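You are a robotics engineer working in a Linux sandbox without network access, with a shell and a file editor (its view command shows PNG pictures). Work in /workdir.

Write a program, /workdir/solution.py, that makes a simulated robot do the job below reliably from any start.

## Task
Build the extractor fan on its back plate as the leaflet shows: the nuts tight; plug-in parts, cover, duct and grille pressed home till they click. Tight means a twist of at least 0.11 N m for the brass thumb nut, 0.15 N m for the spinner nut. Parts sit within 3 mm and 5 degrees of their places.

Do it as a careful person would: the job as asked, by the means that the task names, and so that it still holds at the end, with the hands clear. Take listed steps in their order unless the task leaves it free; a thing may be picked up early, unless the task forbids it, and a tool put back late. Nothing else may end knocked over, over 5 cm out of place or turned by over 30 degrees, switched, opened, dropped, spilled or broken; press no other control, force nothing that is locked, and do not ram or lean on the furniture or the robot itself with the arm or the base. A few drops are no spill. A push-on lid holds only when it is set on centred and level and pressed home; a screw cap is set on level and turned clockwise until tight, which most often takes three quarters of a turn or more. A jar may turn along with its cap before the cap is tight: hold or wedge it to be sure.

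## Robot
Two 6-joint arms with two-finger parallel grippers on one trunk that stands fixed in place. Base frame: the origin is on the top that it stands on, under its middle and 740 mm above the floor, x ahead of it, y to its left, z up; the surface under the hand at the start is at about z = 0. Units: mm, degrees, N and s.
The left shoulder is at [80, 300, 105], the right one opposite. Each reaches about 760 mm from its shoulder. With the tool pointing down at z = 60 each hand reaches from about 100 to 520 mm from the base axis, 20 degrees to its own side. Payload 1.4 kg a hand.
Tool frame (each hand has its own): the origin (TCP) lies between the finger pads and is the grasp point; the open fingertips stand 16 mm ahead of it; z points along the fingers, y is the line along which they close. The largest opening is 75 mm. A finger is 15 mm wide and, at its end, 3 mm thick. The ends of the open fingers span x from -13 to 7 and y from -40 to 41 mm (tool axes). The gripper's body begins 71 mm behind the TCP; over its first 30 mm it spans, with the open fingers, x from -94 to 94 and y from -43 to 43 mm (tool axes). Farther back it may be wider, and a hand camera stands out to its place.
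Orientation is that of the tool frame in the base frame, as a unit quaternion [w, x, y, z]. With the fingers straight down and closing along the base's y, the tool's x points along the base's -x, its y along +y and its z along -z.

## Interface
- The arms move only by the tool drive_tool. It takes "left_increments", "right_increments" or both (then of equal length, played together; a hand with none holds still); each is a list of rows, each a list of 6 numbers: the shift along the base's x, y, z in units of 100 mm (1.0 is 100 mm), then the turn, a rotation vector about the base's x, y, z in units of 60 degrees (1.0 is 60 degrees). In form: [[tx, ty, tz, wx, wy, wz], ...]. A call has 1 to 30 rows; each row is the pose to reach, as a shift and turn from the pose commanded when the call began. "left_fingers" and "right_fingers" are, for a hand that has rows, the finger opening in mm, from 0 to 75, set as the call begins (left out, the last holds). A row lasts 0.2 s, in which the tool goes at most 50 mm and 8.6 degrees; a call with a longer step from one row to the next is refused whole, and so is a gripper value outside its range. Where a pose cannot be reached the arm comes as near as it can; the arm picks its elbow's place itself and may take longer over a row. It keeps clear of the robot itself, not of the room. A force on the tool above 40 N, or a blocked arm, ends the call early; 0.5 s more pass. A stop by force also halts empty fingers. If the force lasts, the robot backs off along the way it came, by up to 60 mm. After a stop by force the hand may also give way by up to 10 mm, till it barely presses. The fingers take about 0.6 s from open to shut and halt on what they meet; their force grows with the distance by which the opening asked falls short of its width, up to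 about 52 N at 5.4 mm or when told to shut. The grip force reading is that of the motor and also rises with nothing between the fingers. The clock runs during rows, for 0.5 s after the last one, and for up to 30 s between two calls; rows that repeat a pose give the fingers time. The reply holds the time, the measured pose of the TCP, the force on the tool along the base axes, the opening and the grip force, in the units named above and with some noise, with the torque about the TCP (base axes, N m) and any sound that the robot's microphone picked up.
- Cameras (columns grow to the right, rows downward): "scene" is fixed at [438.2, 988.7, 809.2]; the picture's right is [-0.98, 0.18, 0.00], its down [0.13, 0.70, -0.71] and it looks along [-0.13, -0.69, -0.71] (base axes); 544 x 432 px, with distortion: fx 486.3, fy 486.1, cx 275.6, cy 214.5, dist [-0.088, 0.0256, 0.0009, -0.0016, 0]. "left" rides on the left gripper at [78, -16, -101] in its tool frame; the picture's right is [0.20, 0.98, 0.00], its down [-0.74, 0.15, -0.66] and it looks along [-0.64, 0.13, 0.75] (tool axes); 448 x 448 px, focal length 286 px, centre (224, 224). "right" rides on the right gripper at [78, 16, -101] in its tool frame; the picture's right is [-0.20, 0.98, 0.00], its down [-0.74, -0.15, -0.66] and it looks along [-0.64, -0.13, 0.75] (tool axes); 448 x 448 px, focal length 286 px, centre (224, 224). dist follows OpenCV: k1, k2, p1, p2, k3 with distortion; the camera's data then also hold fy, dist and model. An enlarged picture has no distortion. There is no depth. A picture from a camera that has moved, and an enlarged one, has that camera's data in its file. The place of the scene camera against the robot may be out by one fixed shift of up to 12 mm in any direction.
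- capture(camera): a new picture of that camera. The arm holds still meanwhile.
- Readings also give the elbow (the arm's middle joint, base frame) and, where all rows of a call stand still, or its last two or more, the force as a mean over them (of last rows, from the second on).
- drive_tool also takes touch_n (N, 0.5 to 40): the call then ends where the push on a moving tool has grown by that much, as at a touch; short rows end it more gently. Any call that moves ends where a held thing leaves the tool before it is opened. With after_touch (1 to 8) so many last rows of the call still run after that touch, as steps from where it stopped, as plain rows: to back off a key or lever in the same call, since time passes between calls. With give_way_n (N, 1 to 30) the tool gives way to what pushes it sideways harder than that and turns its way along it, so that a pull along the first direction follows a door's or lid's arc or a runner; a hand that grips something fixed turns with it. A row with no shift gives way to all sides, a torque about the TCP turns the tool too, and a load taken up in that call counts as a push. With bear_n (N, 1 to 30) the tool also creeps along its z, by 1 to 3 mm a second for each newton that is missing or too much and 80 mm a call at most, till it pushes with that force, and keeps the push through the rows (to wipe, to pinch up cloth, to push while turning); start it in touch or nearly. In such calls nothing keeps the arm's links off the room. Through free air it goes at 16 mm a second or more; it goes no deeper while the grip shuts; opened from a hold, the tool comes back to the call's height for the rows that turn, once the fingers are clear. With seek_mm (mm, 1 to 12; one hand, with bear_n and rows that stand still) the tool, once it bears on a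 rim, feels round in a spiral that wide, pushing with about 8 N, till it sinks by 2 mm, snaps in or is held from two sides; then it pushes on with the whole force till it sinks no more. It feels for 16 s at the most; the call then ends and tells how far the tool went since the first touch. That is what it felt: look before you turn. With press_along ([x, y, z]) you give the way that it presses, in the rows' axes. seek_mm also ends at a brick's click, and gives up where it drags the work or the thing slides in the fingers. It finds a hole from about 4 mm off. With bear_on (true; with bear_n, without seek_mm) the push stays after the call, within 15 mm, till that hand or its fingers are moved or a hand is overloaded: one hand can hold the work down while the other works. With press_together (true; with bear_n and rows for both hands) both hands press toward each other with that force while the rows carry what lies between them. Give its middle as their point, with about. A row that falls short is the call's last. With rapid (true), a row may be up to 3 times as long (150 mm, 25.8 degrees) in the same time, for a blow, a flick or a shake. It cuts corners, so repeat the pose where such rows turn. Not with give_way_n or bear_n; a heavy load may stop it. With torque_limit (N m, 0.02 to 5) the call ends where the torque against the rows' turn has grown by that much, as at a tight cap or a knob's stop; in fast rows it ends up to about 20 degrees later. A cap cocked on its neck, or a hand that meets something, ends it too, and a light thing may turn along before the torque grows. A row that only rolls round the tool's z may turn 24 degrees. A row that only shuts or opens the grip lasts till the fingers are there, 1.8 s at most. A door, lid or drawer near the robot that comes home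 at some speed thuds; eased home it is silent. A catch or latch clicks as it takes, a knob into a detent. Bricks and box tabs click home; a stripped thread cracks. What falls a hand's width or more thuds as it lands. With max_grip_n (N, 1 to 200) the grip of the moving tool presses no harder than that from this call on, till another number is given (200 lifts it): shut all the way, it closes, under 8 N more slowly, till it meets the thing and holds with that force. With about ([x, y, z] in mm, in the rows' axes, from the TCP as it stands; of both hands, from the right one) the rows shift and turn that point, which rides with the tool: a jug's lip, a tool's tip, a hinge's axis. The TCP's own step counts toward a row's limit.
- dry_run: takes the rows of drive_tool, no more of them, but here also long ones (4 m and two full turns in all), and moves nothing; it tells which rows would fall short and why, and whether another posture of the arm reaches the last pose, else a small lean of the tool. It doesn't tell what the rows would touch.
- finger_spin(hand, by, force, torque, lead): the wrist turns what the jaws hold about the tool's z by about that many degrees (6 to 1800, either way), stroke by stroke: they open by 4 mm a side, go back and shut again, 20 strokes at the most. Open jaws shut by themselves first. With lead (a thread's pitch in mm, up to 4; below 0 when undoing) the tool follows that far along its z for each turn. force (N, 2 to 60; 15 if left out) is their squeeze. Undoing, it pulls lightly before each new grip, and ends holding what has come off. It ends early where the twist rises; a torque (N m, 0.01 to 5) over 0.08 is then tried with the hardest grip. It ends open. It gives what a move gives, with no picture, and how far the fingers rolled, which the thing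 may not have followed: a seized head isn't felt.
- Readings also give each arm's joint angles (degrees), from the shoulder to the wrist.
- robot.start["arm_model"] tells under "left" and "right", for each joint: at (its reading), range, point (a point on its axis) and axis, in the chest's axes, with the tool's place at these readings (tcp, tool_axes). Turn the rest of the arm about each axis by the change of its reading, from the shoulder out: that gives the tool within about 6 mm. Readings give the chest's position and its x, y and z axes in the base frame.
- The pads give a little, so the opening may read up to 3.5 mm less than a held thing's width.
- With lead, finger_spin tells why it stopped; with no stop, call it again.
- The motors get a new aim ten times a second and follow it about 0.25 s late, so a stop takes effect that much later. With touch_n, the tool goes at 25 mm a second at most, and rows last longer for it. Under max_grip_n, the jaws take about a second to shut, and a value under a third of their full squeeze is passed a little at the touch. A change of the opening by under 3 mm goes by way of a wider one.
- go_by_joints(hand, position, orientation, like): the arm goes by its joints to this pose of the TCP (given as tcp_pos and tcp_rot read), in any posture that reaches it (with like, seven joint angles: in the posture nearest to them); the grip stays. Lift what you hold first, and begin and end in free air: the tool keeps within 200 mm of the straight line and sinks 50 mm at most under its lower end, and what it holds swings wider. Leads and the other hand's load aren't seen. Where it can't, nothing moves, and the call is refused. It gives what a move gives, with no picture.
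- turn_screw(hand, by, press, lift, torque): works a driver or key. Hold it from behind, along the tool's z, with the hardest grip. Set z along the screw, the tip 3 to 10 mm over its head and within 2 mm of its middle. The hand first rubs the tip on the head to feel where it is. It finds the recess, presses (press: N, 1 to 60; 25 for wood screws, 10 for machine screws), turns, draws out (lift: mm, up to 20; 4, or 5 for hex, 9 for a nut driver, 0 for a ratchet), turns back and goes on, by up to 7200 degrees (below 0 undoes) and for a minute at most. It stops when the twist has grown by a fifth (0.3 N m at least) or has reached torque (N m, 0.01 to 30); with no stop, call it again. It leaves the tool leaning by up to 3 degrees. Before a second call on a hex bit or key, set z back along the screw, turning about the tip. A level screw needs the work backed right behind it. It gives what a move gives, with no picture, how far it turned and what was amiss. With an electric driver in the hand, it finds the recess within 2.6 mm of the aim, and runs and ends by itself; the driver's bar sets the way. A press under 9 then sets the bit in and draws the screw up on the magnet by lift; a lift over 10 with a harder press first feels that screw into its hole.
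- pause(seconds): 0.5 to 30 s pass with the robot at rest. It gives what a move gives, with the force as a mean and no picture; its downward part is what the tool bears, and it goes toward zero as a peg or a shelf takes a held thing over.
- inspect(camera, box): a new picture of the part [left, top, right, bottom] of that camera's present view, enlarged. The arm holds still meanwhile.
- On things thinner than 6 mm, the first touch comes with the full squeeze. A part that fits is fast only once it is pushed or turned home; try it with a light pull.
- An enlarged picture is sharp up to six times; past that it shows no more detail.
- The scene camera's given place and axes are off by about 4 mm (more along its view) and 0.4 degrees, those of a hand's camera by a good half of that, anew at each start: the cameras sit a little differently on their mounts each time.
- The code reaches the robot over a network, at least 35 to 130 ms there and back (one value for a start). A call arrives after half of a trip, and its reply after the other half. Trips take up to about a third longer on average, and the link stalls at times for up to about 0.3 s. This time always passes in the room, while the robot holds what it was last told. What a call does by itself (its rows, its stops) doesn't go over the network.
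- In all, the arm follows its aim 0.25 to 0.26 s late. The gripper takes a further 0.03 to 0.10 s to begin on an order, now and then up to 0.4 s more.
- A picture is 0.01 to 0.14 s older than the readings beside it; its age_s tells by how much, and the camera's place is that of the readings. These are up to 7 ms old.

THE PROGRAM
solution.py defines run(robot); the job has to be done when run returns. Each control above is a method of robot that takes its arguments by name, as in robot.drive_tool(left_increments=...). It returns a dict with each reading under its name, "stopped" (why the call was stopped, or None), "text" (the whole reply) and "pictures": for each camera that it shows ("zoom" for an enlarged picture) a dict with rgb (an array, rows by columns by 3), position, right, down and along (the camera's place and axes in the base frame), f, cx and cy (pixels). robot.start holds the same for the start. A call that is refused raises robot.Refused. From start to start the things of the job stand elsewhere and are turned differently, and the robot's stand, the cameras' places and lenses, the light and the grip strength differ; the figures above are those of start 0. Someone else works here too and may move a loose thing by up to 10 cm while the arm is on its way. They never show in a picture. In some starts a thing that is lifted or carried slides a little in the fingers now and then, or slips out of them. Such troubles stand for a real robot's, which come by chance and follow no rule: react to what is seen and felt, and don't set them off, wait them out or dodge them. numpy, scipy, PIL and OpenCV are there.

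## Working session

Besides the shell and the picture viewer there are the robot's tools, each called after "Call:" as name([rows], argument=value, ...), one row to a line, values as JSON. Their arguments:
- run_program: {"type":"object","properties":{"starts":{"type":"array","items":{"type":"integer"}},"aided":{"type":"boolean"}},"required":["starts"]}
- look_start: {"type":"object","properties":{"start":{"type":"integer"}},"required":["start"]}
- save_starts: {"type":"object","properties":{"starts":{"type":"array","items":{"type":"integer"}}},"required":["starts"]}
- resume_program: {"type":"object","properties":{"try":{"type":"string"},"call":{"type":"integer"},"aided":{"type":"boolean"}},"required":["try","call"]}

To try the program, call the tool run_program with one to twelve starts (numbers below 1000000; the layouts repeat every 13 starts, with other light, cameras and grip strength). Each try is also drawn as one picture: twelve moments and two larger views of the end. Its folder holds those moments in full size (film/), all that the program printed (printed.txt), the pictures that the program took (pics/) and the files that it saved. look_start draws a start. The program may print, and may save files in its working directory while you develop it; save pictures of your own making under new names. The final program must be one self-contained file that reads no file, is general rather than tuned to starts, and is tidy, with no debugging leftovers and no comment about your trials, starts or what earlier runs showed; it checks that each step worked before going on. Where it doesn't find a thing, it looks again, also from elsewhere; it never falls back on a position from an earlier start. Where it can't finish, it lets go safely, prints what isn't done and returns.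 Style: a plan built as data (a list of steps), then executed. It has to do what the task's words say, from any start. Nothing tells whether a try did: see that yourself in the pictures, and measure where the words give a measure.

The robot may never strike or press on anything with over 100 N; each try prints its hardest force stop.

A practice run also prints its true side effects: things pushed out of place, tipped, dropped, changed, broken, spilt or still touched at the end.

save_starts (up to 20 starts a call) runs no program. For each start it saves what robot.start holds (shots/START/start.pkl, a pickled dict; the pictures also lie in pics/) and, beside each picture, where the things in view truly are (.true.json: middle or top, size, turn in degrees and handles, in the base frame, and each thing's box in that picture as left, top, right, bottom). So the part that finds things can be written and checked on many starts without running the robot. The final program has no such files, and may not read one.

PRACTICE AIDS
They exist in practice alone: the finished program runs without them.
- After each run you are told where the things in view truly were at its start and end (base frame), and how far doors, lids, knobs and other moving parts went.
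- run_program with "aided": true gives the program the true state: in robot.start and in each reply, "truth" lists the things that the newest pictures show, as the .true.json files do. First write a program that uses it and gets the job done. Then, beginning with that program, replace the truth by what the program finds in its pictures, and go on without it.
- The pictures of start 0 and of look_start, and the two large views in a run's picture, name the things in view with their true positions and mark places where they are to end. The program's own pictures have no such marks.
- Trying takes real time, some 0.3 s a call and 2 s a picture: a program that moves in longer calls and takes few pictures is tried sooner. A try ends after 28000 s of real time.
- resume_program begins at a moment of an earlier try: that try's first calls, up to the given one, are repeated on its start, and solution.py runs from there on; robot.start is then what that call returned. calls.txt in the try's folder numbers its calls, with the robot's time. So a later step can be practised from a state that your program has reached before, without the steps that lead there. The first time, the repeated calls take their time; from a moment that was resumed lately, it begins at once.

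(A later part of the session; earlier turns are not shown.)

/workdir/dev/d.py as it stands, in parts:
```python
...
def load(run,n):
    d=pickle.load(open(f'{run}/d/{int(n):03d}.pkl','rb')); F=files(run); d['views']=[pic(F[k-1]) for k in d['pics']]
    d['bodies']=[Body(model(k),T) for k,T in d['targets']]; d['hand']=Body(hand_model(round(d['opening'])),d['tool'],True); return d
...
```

```bash
cd /workdir/runs; echo HELD; grep -h -B4 "   held w" 034*/log.txt 035*/log.txt | grep -E "pick|held w" | awk '/pick/{n=$4" "$5} /held w/{print n, $4, $6}' | sed 's/\[[^ ]*//' | awk '{k=$1; a[k]=a[k]" "$NF} END{for(k in a) print k":"a[k]}'; echo SIGHT; grep -h "sight m" 034*/log.txt 035*/log.txt | awk '{print int($4*10)/10}' | sort | uniq -c; echo FITTED; grep -h "fitted?" 034*/log.txt 035*/log.txt | cut -c7-150 | sort | head -90
```

```text
HELD
capacitor: 0.96 0.94 0.96
damp: 0.99 1.00 0.87 0.86 1.00 0.89 0.88 0.86
spinner: 0.64 0.61 0.56
grille: 0.78
motor: 0.64 0.62 0.68 0.69 0.72 0.70 0.58
duct: 0.92 0.96
timer: 0.94 0.95
thumb: 0.81 0.72 0.77 0.72 0.77 0.77 0.77 0.79 0.75 0.71 0.71 0.65 0.72 0.68 0.73 0.75 0.77 0.77 0.79 0.75 0.79 0.76 0.60 0.67 0.86 0.82 0.83 0.79 0.86 0.74 0.80 0.71 0.67 0.64 0.80 0.82 0.74 0.77 0.79 0.74 0.78 0.58
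impeller: 0.98 0.89 0.50 0.94 0.91
cover: 0.88
grommet: 0.85 0.80 0.91 0.86 0.79 0.50 0.84 0.85 0.80 0.78 0.66 0.85 0.75 0.76 0.77 0.50 0.51 0.82 0.84 0.79 0.99 0.50 0.98 0.94 0.99 0.99 0.99 0.91 1.00 1.00 1.00 0.54 1.00 1.00 1.00
SIGHT
     14 0.2
      1 0.3
      6 0.7
    522 0.8
    328 0.9
      1 1
FITTED
   fitted? capacitor m 0.88 146 off [ 0.1  0.5 -0.7 -0.3  0.   0. ] sd [0.4 0.2 0.5 0.4 0.4 3. ]
   fitted? capacitor m 0.96 143 off [ 0.7  0.  -1.   0.   0.3 -0.1] sd [0.4 0.2 0.5 0.4 0.4 3. ]
   fitted? damp sensor m 0.84 125 off [ 0.1  0.1 -0.4  0.   0.   0.2] sd [0.2 0.5 0.6 0.5 0.4 0.5]
   fitted? damp sensor m 0.91 117 off [ 0.1 -0.1 -0.2  0.  -0.1  0.8] sd [0.2 0.6 0.6 0.4 0.4 0.6]
   fitted? duct m 0.75 239 off [-0.5  0.3 -0.3  0.  -0.3 -1.5] sd [0.4 0.3 0.2 0.3 0.1 1.5]
   fitted? duct m 0.84 260 off [-0.2  0.1 -0.3  0.3 -0.1 -0.8] sd [0.4 0.4 0.2 0.3 0.2 1.2]
   fitted? grille m 0.78 1197 off [ 0.4  0.2 -0.1  0.   0.   0.9] sd [0.1 0.1 0.1 0.1 0.1 1. ]
   fitted? grommet m 0.71 153 off [-0.4 -0.1  0.   0.1  0.2  0.1] sd [0.1 0.3 0.5 0.4 0.4 3. ]
   fitted? grommet m 0.71 162 off [ 0.2 -0.2  0.   0.1 -0.1 -0.1] sd [0.3 0.2 0.4 0.4 0.5 3. ]
   fitted? grommet m 0.74 154 off [-0.1  0.1 -0.1  0.3  0.4  0.2] sd [0.6 0.4 0.3 0.4 0.4 3. ]
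   fitted? grommet m 0.74 171 off [ 0.4 -0.1 -0.2  0.   0.  -0.1] sd [0.2 0.1 0.5 0.4 0.5 3. ]
   fitted? grommet m 0.77 159 off [ 0.4 -0.2  0.1  0.   0.1 -0.1] sd [0.3 0.1 0.4 0.4 0.4 3. ]
   fitted? grommet m 0.78 171 off [ 0.4 -0.3  0.   0.1 -0.2  0. ] sd [0.3 0.1 0.5 0.4 0.5 3. ]
   fitted? grommet m 0.80 166 off [ 0.2 -0.7 -0.1  0.   0.5  0.2] sd [0.2 0.1 0.5 0.5 0.4 3. ]
   fitted? grommet m 0.80 175 off [ 0.  -0.7 -0.2  0.3  0.   0.1] sd [0.3 0.2 0.4 0.4 0.4 3. ]
   fitted? grommet m 0.81 177 off [-0.1 -0.5 -0.2  0.4  0.1  0.1] sd [0.4 0.1 0.4 0.4 0.4 3. ]
   fitted? grommet m 0.82 170 off [-0.3 -0.3  0.1  0.   0.2  0.1] sd [0.2 0.1 0.5 0.4 0.4 3. ]
   fitted? grommet m 0.84 177 off [-0.3 -0.4 -0.4  0.4  0.1  0. ] sd [0.2 0.3 0.4 0.4 0.4 3. ]
   fitted? grommet m 0.86 177 off [ 0.3 -0.6 -0.1  0.5  0.1  0. ] sd [0.3 0.1 0.4 0.4 0.4 3. ]
   fitted? grommet m 0.86 194 off [-0.1 -0.3 -0.3  0.4  0.1  0. ] sd [0.4 0.2 0.3 0.4 0.4 3. ]
   fitted? grommet m 0.88 159 off [ 0.1 -0.6 -0.1  0.1  0.4  0.1] sd [0.2 0.3 0.5 0.4 0.4 3. ]
   fitted? grommet m 0.90 118 off [-0.3 -0.4  0.1  0.   0.   0.1] sd [0.1 0.2 0.5 0.5 0.5 3. ]
   fitted? grommet m 0.91 155 off [-0.4 -0.9  0.   0.2 -0.3  0. ] sd [0.3 0.1 0.5 0.4 0.4 3. ]
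   fitted? grommet m 0.92 110 off [ 0.3 -0.7  0.   0.   0.   0. ] sd [0.2 0.2 0.5 0.5 0.5 3. ]
   fitted? grommet m 0.94 118 off [ 0.4 -0.2  0.   0.  -0.1 -0.1] sd [0.3 0.1 0.5 0.5 0.5 3. ]
   fitted? grommet m 0.94 119 off [ 0.4 -0.3 -0.1  0.  -0.1 -0.1] sd [0.2 0.1 0.5 0.5 0.5 3. ]
   fitted? grommet m 0.95 109 off [ 0.  -0.6  0.   0.   0.1  0.1] sd [0.3 0.1 0.5 0.5 0.5 3. ]
   fitted? grommet m 0.96 102 off [ 0.  -0.6  0.3  0.1 -0.1  0. ] sd [0.4 0.2 0.4 0.5 0.5 3. ]
   fitted? grommet m 0.96 117 off [ 0.3 -0.7  0.2  0.   0.   0. ] sd [0.3 0.1 0.5 0.5 0.5 3. ]
   fitted? grommet m 0.98 106 off [ 0.2 -0.7  0.   0.1  0.1  0.1] sd [0.2 0.2 0.5 0.5 0.5 3. ]
   fitted? grommet m 0.98 117 off [-0.1 -0.4  0.3  0.   0.1  0.1] sd [0.1 0.3 0.5 0.5 0.5 3. ]
   fitted? grommet m 0.98 128 off [ 0.4 -0.4  0.1  0.1  0.   0.1] sd [0.3 0.1 0.4 0.5 0.5 3. ]
   fitted? grommet m 0.99 124 off [-0.6 -0.2  0.   0.1  0.   0.1] sd [0.2 0.2 0.4 0.5 0.5 3. ]
   fitted? grommet m 0.99 128 off [ 0.2 -0.6 -0.1  0.1  0.   0. ] sd [0.3 0.1 0.4 0.5 0.5 3. ]
   fitted? grommet m 0.99 128 off [ 0.3 -0.6  0.   0.1  0.   0. ] sd [0.3 0.1 0.4 0.5 0.5 3. ]
   fitted? grommet m 0.99 128 off [ 0.3 -0.6 -0.1  0.2  0.   0.1] sd [0.3 0.2 0.4 0.5 0.5 3. ]
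   fitted? impeller m 0.86 539 off [ 0.5 -1.2  0.4 -0.1 -0.2  0. ] sd [0.1 0.1 0.1 0.1 0.1 0.1]
   fitted? impeller m 0.90 532 off [ 0.3 -0.2  0.7  0.   0.3 -0.2] sd [0.  0.1 0.1 0.1 0.1 0.1]
   fitted? impeller m 0.92 529 off [-0.1  0.4  0.7  0.2 -0.4  0. ] sd [0.1 0.  0.1 0.1 0.1 0. ]
   fitted? motor m 0.53 149 off [-0.7  0.2  0.   0.   0.   0.4] sd [0.1 0.1 0.1 0.1 0.1 0.2]
   fitted? motor m 0.61 896 off [-0.3 -0.5 -0.8 -0.4  0.2 -0.1] sd [0.1 0.  0.1 0.1 0.1 0.1]
   fitted? motor m 0.62 874 off [-1.  -0.3 -0.9 -0.1  0.4 -0.1] sd [0.1 0.1 0.1 0.1 0.1 0.1]
   fitted? motor m 0.62 904 off [ 0.4  0.1 -0.4  0.  -0.4  0. ] sd [0.  0.1 0.1 0.1 0.1 0.1]
   fitted? motor m 0.62 918 off [-0.3 -0.7 -0.1 -0.1  0.  -0.3] sd [0.1 0.1 0.1 0.2 0.1 0.1]
   fitted? motor m 0.63 829 off [-0.3  0.1 -0.8  0.3  0.1 -1.2] sd [0.1 0.  0.1 0.1 0.1 0.1]
   fitted? motor m 0.65 952 off [ 0.2  0.  -0.4  0.1  0.   0. ] sd [0.  0.1 0.1 0.1 0.1 0.1]
   fitted? motor m 0.66 134 off [ 0.   0.1  0.   0.   0.  -0.1] sd [0.1 0.1 0.1 0.1 0.1 0.2]
   fitted? motor m 0.67 288 off [-0.2 -0.5  0.   0.   0.  -0.4] sd [0.1 0.1 0.1 0.1 0.1 0.1]
   fitted? motor m 0.68 857 off [-0.5  0.8 -0.8  0.4  0.1  0. ] sd [0.  0.1 0.1 0.1 0.1 0.1]
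   fitted? motor m 0.68 983 off [ 0.7 -0.4  0.2  0.  -0.3  0.1] sd [0.  0.2 0.1 0.1 0.1 0.1]
   fitted? motor m 0.70 124 off [ 0.4 -0.1  0.   0.   0.   0.1] sd [0.1 0.1 0.1 0.1 0.1 0.3]
   fitted? motor m 0.70 898 off [-0.7  0.6 -0.6  0.5  0.1  0.1] sd [0.  0.  0.1 0.1 0.1 0. ]
   fitted? motor m 0.71 326 off [-0.2 -0.4  0.   0.   0.  -0.4] sd [0.1 0.1 0.1 0.1 0.1 0.1]
   fitted? motor m 0.77 108 off [ 0.   0.1  0.   0.   0.  -0.2] sd [0.1 0.2 0.1 0.1 0.1 0.2]
   fitted? spinner nut m 0.82 184 off [ 0.3  1.2 -1.2  0.1  0.   0. ] sd [0.1 0.2 0.3 0.4 0.4 2.9]
   fitted? thumb nut m 0.76 268 off [ 0.5 -1.3  0.8 -0.2 -0.1 -0.2] sd [0.1 0.3 0.3 0.3 0.3 3. ]
   fitted? thumb nut m 0.79 268 off [ 1.3 -0.4  0.7 -0.1 -0.1  0.1] sd [0.3 0.1 0.3 0.3 0.3 3. ]
   fitted? thumb nut m 0.80 269 off [ 1.7  0.3  1.   0.  -0.1  0.2] sd [0.3 0.2 0.3 0.3 0.3 3. ]
   fitted? timer m 0.77 145 off [ 0.   0.6 -0.6 -0.2  0.1  0.5] sd [0.2 0.4 0.5 0.5 0.4 0.5]
   fitted? timer m 0.87 139 off [ 0.3  0.1 -0.7  0.   0.   0.8] sd [0.2 0.7 0.5 0.5 0.4 0.6]
```

```bash
cd /workdir/runs; grep -A3 -E "held w [0-9.]+ m 0\.5[0-4]" 034*/log.txt 035*/log.txt | grep -v "    look" | cut -c1-220; grep -h WATCH 034*/log.txt 035*/log.txt | wc -l;  grep WATCH 035*/log.txt | cut -c1-150
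```

```text
034_start1/log.txt:  853    held w 3.6 m 0.50 off [-1.1 -0.6  0.1  0.2 -1.   0.1] d018
034_start1/log.txt-  853   put_down left duct
034_start1/log.txt-  863    WATCH m 0.02 best 0.76 moved [-6.4  0.8  0.4  0.4  0.7  0. ] d019
--
034_start5/log.txt:  504    held w 40.5 m 0.50 off [-1.1  0.  -1.1  0.2 -0.1  0.1] d050
034_start5/log.txt-  509    sight m 0.91 1068 jump [ 0.4  0.7 -0.2] held 0.60 rel [-1.1  1.3 30. ] lean [ 0.1 -0.6] yaw 0.8 d051
034_start5/log.txt-  512    sight m 0.93 1061 jump [-0.3 -0.4 -0.1] held 0.59 rel [-0.4  0.5 19.2] lean [0. 0.] yaw 0.5 d052
034_start5/log.txt-  521     trim 8 pulses, off [ 0.5 -0.3  3.8  0.2 -0.4 -0.1]
--
034_start5/log.txt:  552    held w 15.7 m 0.51 off [-1.8 -0.2 -1.6  0.4  0.6 -0.2] d057
034_start5/log.txt-  557    sight m 0.92 635 jump [ 0.   0.9 -0.3] held 0.74 rel [-1.  -0.1 24.7] lean [0.  0.2] yaw 0.3 d058
034_start5/log.txt-  560    sight m 0.93 566 jump [-0.5 -1.1 -0.4] held 0.77 rel [-0.5  0.6 17.2] lean [0.  0.2] yaw 0.4 d059
034_start5/log.txt-  567     trim 7 pulses, off [ 0.7 -0.4  4.8 -0.3 -0.5 -0.1]
--
035_start2/log.txt:  388    held w 1.6 m 0.50 off [-1.9 -1.6  1.1 -1.1 -0.4 -0.5] d017
035_start2/log.txt-  388   put_down left duct
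035_start2/log.txt-  388 TROUBLE Trouble('there is no free spot for the duct') ['install', 'fetch', 'bring_near', 'bring_near', 'put_down', 'choose_spot']
035_start2/log.txt-  388 PRINT grommet: there is no free spot for the duct
--
035_start3/log.txt:  529    held w 24.9 m 0.50 off [ 0.6 -1.8  1.3  0.2 -0.3 -0.1] d035
035_start3/log.txt-  529   put_down right spinner nut
035_start3/log.txt-  535    WATCH m 0.12 best 0.42 moved [ -2.8   3.2   6.6   0.2 -10.9   0. ] d036
--
035_start7/log.txt:  352    held w 41.0 m 0.54 off [ 1.9 -0.4  0.5 -0.4  1.   0. ] d021
035_start7/log.txt-  359    sight m 0.90 803 jump [1.1 0.6 0.1] held 0.49 rel [-0.4  5.2 30.4] lean [ 0.1 -1.1] yaw -0.9 d022
035_start7/log.txt-  361    sight m 0.90 629 jump [-0.3 -0.7  0.2] held 0.47 rel [ 1.7  3.1 17.7] lean [-0.3 -1. ] yaw -0.4 d023
035_start7/log.txt-  376     trim 14 pulses, off [ 0.1 -0.6  3.3 -0.3  0.2  0. ]
50
035_start1/log.txt:  516    WATCH m 0.11 best 0.72 moved [ 1.8  0.   4.  -0.3  0.   0.1] d027
035_start1/log.txt:  523    WATCH m 0.43 best 0.53 moved [0. 0. 0. 0. 0. 0.] d030
035_start1/log.txt:  532    WATCH m 0.43 best 0.49 moved [0. 0. 0. 0. 0. 0.] d032
035_start10/log.txt:  349    WATCH m 0.37 best 0.50 moved [0. 0. 0. 0. 0. 0.] d021
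035_start10/log.txt:  351    WATCH m 0.38 best 0.31 moved [0. 0. 0. 0. 0. 0.] d023
035_start10/log.txt:  354    WATCH m 0.41 best 0.54 moved [0. 0. 0. 0. 0. 0.] d025
035_start10/log.txt:  368    WATCH m 0.39 best 0.58 moved [0. 0. 0. 0. 0. 0.] d027
035_start11/log.txt:  212    WATCH m 0.60 best 0.89 moved [ 1.8 -0.8 -3.8  0.  -2.5 -0.1] d003
035_start11/log.txt:  565    WATCH m 0.57 best 0.82 moved [ 2.   0.1 -3.8  0.  -1.1  0. ] d021
035_start11/log.txt:  568    WATCH m 0.46 best 0.92 moved [-1.2 -0.5  2.   0.  -0.9  0. ] d023
035_start2/log.txt:  388    WATCH m 0.17 best 0.26 moved [0. 0. 0. 0. 0. 0.] d016
035_start3/log.txt:  529    WATCH m 0.18 best 0.24 moved [0. 0. 0. 0. 0. 0.] d034
035_start3/log.txt:  535    WATCH m 0.12 best 0.42 moved [ -2.8   3.2   6.6   0.2 -10.9   0. ] d036
035_start3/log.txt:  837    WATCH m 0.44 best 0.52 moved [0. 0. 0. 0. 0. 0.] d045
035_start3/log.txt:  846    WATCH m 0.66 best 0.68 moved [0. 0. 0. 0. 0. 0.] d049
035_start5/log.txt:  486    WATCH m 0.62 best 0.92 moved [ 0.4 -0.4 -1.9  0.  -2.3  0. ] d017
035_start7/log.txt:  352    WATCH m 0.53 best 0.53 moved [0. 0. 0. 0. 0. 0.] d020
```

```bash
cd /workdir/runs; grep -l "grille" 035*/log.txt | head -0; for f in $(grep -l "STEP 14" 03*/log.txt); do echo == $f; sed -n '/STEP 13/,$p' $f | grep -v "    look" | grep -E "STEP|push|reply|sight|fitted|trim" | cut -c1-200 | tail -28; done; grep -rh "heard" 0*/log.txt 0*/printed.txt 2>/dev/null | grep -o "heard[^']*" | sort | uniq -c
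```

```text
== 035_start1/log.txt
  491 STEP 13 duct
  506     trim 2 pulses, off [ 0.6 -0.2  2.5 -0.3 -0.6  0. ]
  516    sight m 0.87 150 jump [ 0.7  0.8 -0.5] held 0.11 rel [-1.8 -1.5 92.1] lean [0.2 0.1] yaw 0.3 d028
  520    sight m 0.87 435 jump [-0.6 -0.8 -0.3] held 0.62 rel [-0.5  1.5 19.3] lean [ 0.1 -0.1] yaw 0.2 d029
  523    sight m 0.80 458 jump [0.  0.1 0.2] held 0.43 rel [-0.2 -0.1  9.8] lean [-0.1 -0.1] yaw 0.3 d031
  532     trim 9 pulses, off [ 0.7  0.2  3.7  0.  -0.3 -0.1]
  532    sight m 0.79 450 jump [0.1 0.1 0. ] held 0.43 rel [0.3 0.6 9.7] lean [-0.3 -0.3] yaw 0.1 d033
  536     trim 4 pulses, off [ 0.9  0.3  3.3  0.1 -0.4  0. ]
  540       reply left w 2.5 [363.6 377.9 113.7] F [4.2, 0.1, 5.2] | None | ['heard: snap']
  540    push to 0 4 N -> rel [-1.  -0.1 -2.1] F [4.2, 0.1, 5.2] clicks 1 w 2.5
  546    sight m 0.83 594 jump [ 0.1  0.4 -0.2] d034
  546    fitted? duct m 0.84 260 off [-0.2  0.1 -0.3  0.3 -0.1 -0.8] sd [0.4 0.4 0.2 0.3 0.2 1.2]
  546 PRINT fitted: duct
  546 STEP 14 grille
  557     trim 2 pulses, off [-0.1  0.4  1.9  0.  -0.3  0.2]
  569    sight m 0.78 610 jump [-0.9 -0.6 -1.6] held 0.74 rel [-1.   0.1 18.2] lean [-0.2  0.1] yaw 0.5 d037
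  571    sight m 0.80 582 jump [-0.1  1.   0. ] held 0.77 rel [ 1.1  0.  13.4] lean [-0.1  0.1] yaw 0.2 d038
  577     trim 6 pulses, off [-0.3  0.1  5.5  0.  -1.   0.1]
  577    sight m 0.80 579 jump [0.3 0.4 0. ] held 0.78 rel [ 0.1 -0.6 13.2] lean [-0.4 -0.9] yaw 0.2 d039
  578     trim 1 pulses, off [-0.2  0.1  5.4  0.1 -1.1  0. ]
  582       reply left w 32.2 [380.2 320.5 127.4] F [3.8, -0.3, 10.4] | None | ['heard: snap, pop']
  582    push to 0 4 N -> rel [-0.3  0.8 -1. ] F [3.8, -0.3, 10.4] clicks 1 w 32.2
  588    sight m 0.76 645 jump [-0.3 -0.3 -0.1] d040
  588    fitted? grille m 0.78 1197 off [ 0.4  0.2 -0.1  0.   0.   0.9] sd [0.1 0.1 0.1 0.1 0.1 1. ]
  588 PRINT fitted: grille
      1 heard: pop
     18 heard: snap
      1 heard: snap stopped in row 2 (left hand): it sank and bears again, or is held from two sides; the commanded pose is now the measured one
      3 heard: snap, pop
```

View /workdir/start0/pics/000_scene.png

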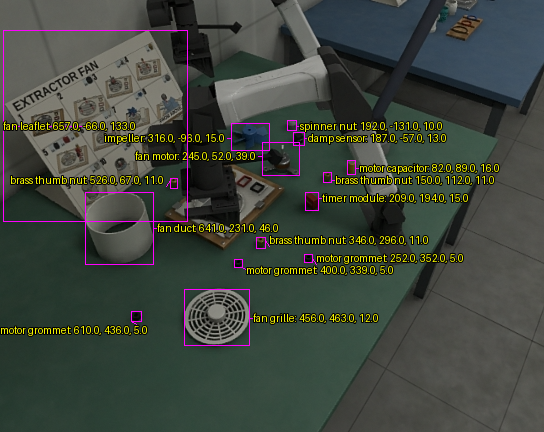

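```bash
cd /workdir; cat dev/plates.json | tr -d '\n '; echo; python - <<'E'
import json,numpy as np
for l in range(13):
    T=json.load(open(f'shots/{l}/pics/000_scene.true.json'))['things']
    print(l,' '.join('%s(%.0f,%.0f)'%(t['name'].split()[-1][:4],*t['centre'][:2]) for t in T))
E
```

```text
{"0":[420.0,159.0,-135],"1":[370.0,311.0,-90],"2":[396.0,135.0,-135],"3":[430.0,104.0,-135],"4":[379.0,219.0,-90],"5":[382.0,118.0,-90],"6":[386.0,216.0,-90],"7":[422.0,97.0,-135],"8":[381.0,212.0,-90],"9":[435.0,93.0,-135],"10":[461.0,140.0,-135],"11":[388.0,215.0,-90],"12":[429.0,168.0,-135]}
0 grom(252,352) grom(400,339) grom(610,436) moto(245,52) impe(316,-96) nut(526,67) nut(150,112) nut(346,296) nut(192,-131) capa(82,89) modu(209,194) sens(187,-57) cove(306,-297) duct(641,231) gril(456,463) leaf(657,-66)
1 grom(504,351) grom(194,237) moto(295,32) impe(449,61) nut(140,279) nut(373,493) nut(388,434) nut(160,39) capa(485,-124) modu(346,135) sens(158,-53) cove(651,-29) duct(460,530) gril(178,555) leaf(718,271)
2 grom(535,90) grom(684,339) grom(256,236) moto(132,204) impe(301,-105) nut(268,6) nut(462,256) nut(235,-15) nut(252,176) modu(131,-64) sens(159,-118) cove(273,-254) duct(602,219) gril(327,446) leaf(597,-116)
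3 grom(234,251) grom(102,124) grom(332,276) moto(206,86) impe(204,-340) nut(314,237) nut(487,191) nut(590,-5) nut(499,-54) capa(13,-109) modu(103,-10) cove(312,-72) duct(639,209) gril(510,377) leaf(587,-204)
4 grom(271,340) grom(439,341) grom(379,416) moto(120,-8) impe(459,-1) nut(278,-38) nut(280,-176) nut(101,134) nut(345,-160) capa(280,68) modu(517,86) sens(633,-142) cove(452,-134) duct(488,490) gril(219,571) leaf(711,186)
5 grom(189,42) grom(207,285) grom(240,136) moto(310,-127) impe(468,-141) nut(122,-52) nut(536,159) nut(177,-49) nut(104,73) capa(274,-216) modu(253,-6) sens(479,-294) cove(653,-79) duct(467,339) gril(258,439) leaf(714,187)
6 grom(278,73) grom(458,551) grom(321,37) moto(374,-87) impe(510,14) nut(244,250) nut(222,107) nut(540,296) nut(229,188) capa(267,-203) modu(504,171) sens(233,-16) cove(534,-175) duct(501,422) gril(303,425)
7 grom(391,259) grom(259,128) grom(251,230) moto(499,-43) impe(346,-138) nut(111,-29) nut(305,258) nut(189,132) nut(217,2) capa(149,-117) modu(16,-136) sens(312,-309) cove(240,-68) duct(665,217) gril(545,432) leaf(628,-166)
8 grom(153,194) grom(213,164) grom(318,400) moto(386,-148) impe(366,-18) nut(299,-148) nut(548,194) nut(479,-62) nut(249,247) capa(243,-172) sens(527,121) cove(451,-288) duct(461,449) gril(178,479) leaf(711,171)
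9 grom(422,301) grom(533,183) grom(173,-4) moto(347,349) impe(363,-139) nut(307,178) nut(397,250) nut(217,-10) nut(292,231) capa(110,120) modu(290,-18) sens(220,163) cove(140,-120) duct(712,193) gril(492,429) leaf(620,-186)
10 grom(195,209) grom(644,101) grom(389,253) moto(197,17) impe(462,-73) nut(616,53) nut(512,4) nut(344,275) nut(327,0) capa(306,150) modu(371,-121) sens(297,-114) cove(238,-232) duct(684,253) gril(544,370) leaf(685,-112)
11 grom(137,248) grom(266,40) grom(260,199) moto(542,137) impe(368,-105) nut(206,66) nut(149,211) nut(206,209) nut(308,-288) capa(246,-92) modu(199,-46) sens(120,9) cove(521,-200) duct(430,442) gril(189,542) leaf(716,203)
12 grom(386,330) grom(140,-33) moto(230,85) impe(313,-66) nut(175,140) nut(533,99) nut(510,278) nut(376,432) capa(468,-7) modu(97,-113) sens(98,27) cove(173,-185) duct(718,274) gril(606,440) leaf(600,-76)
```

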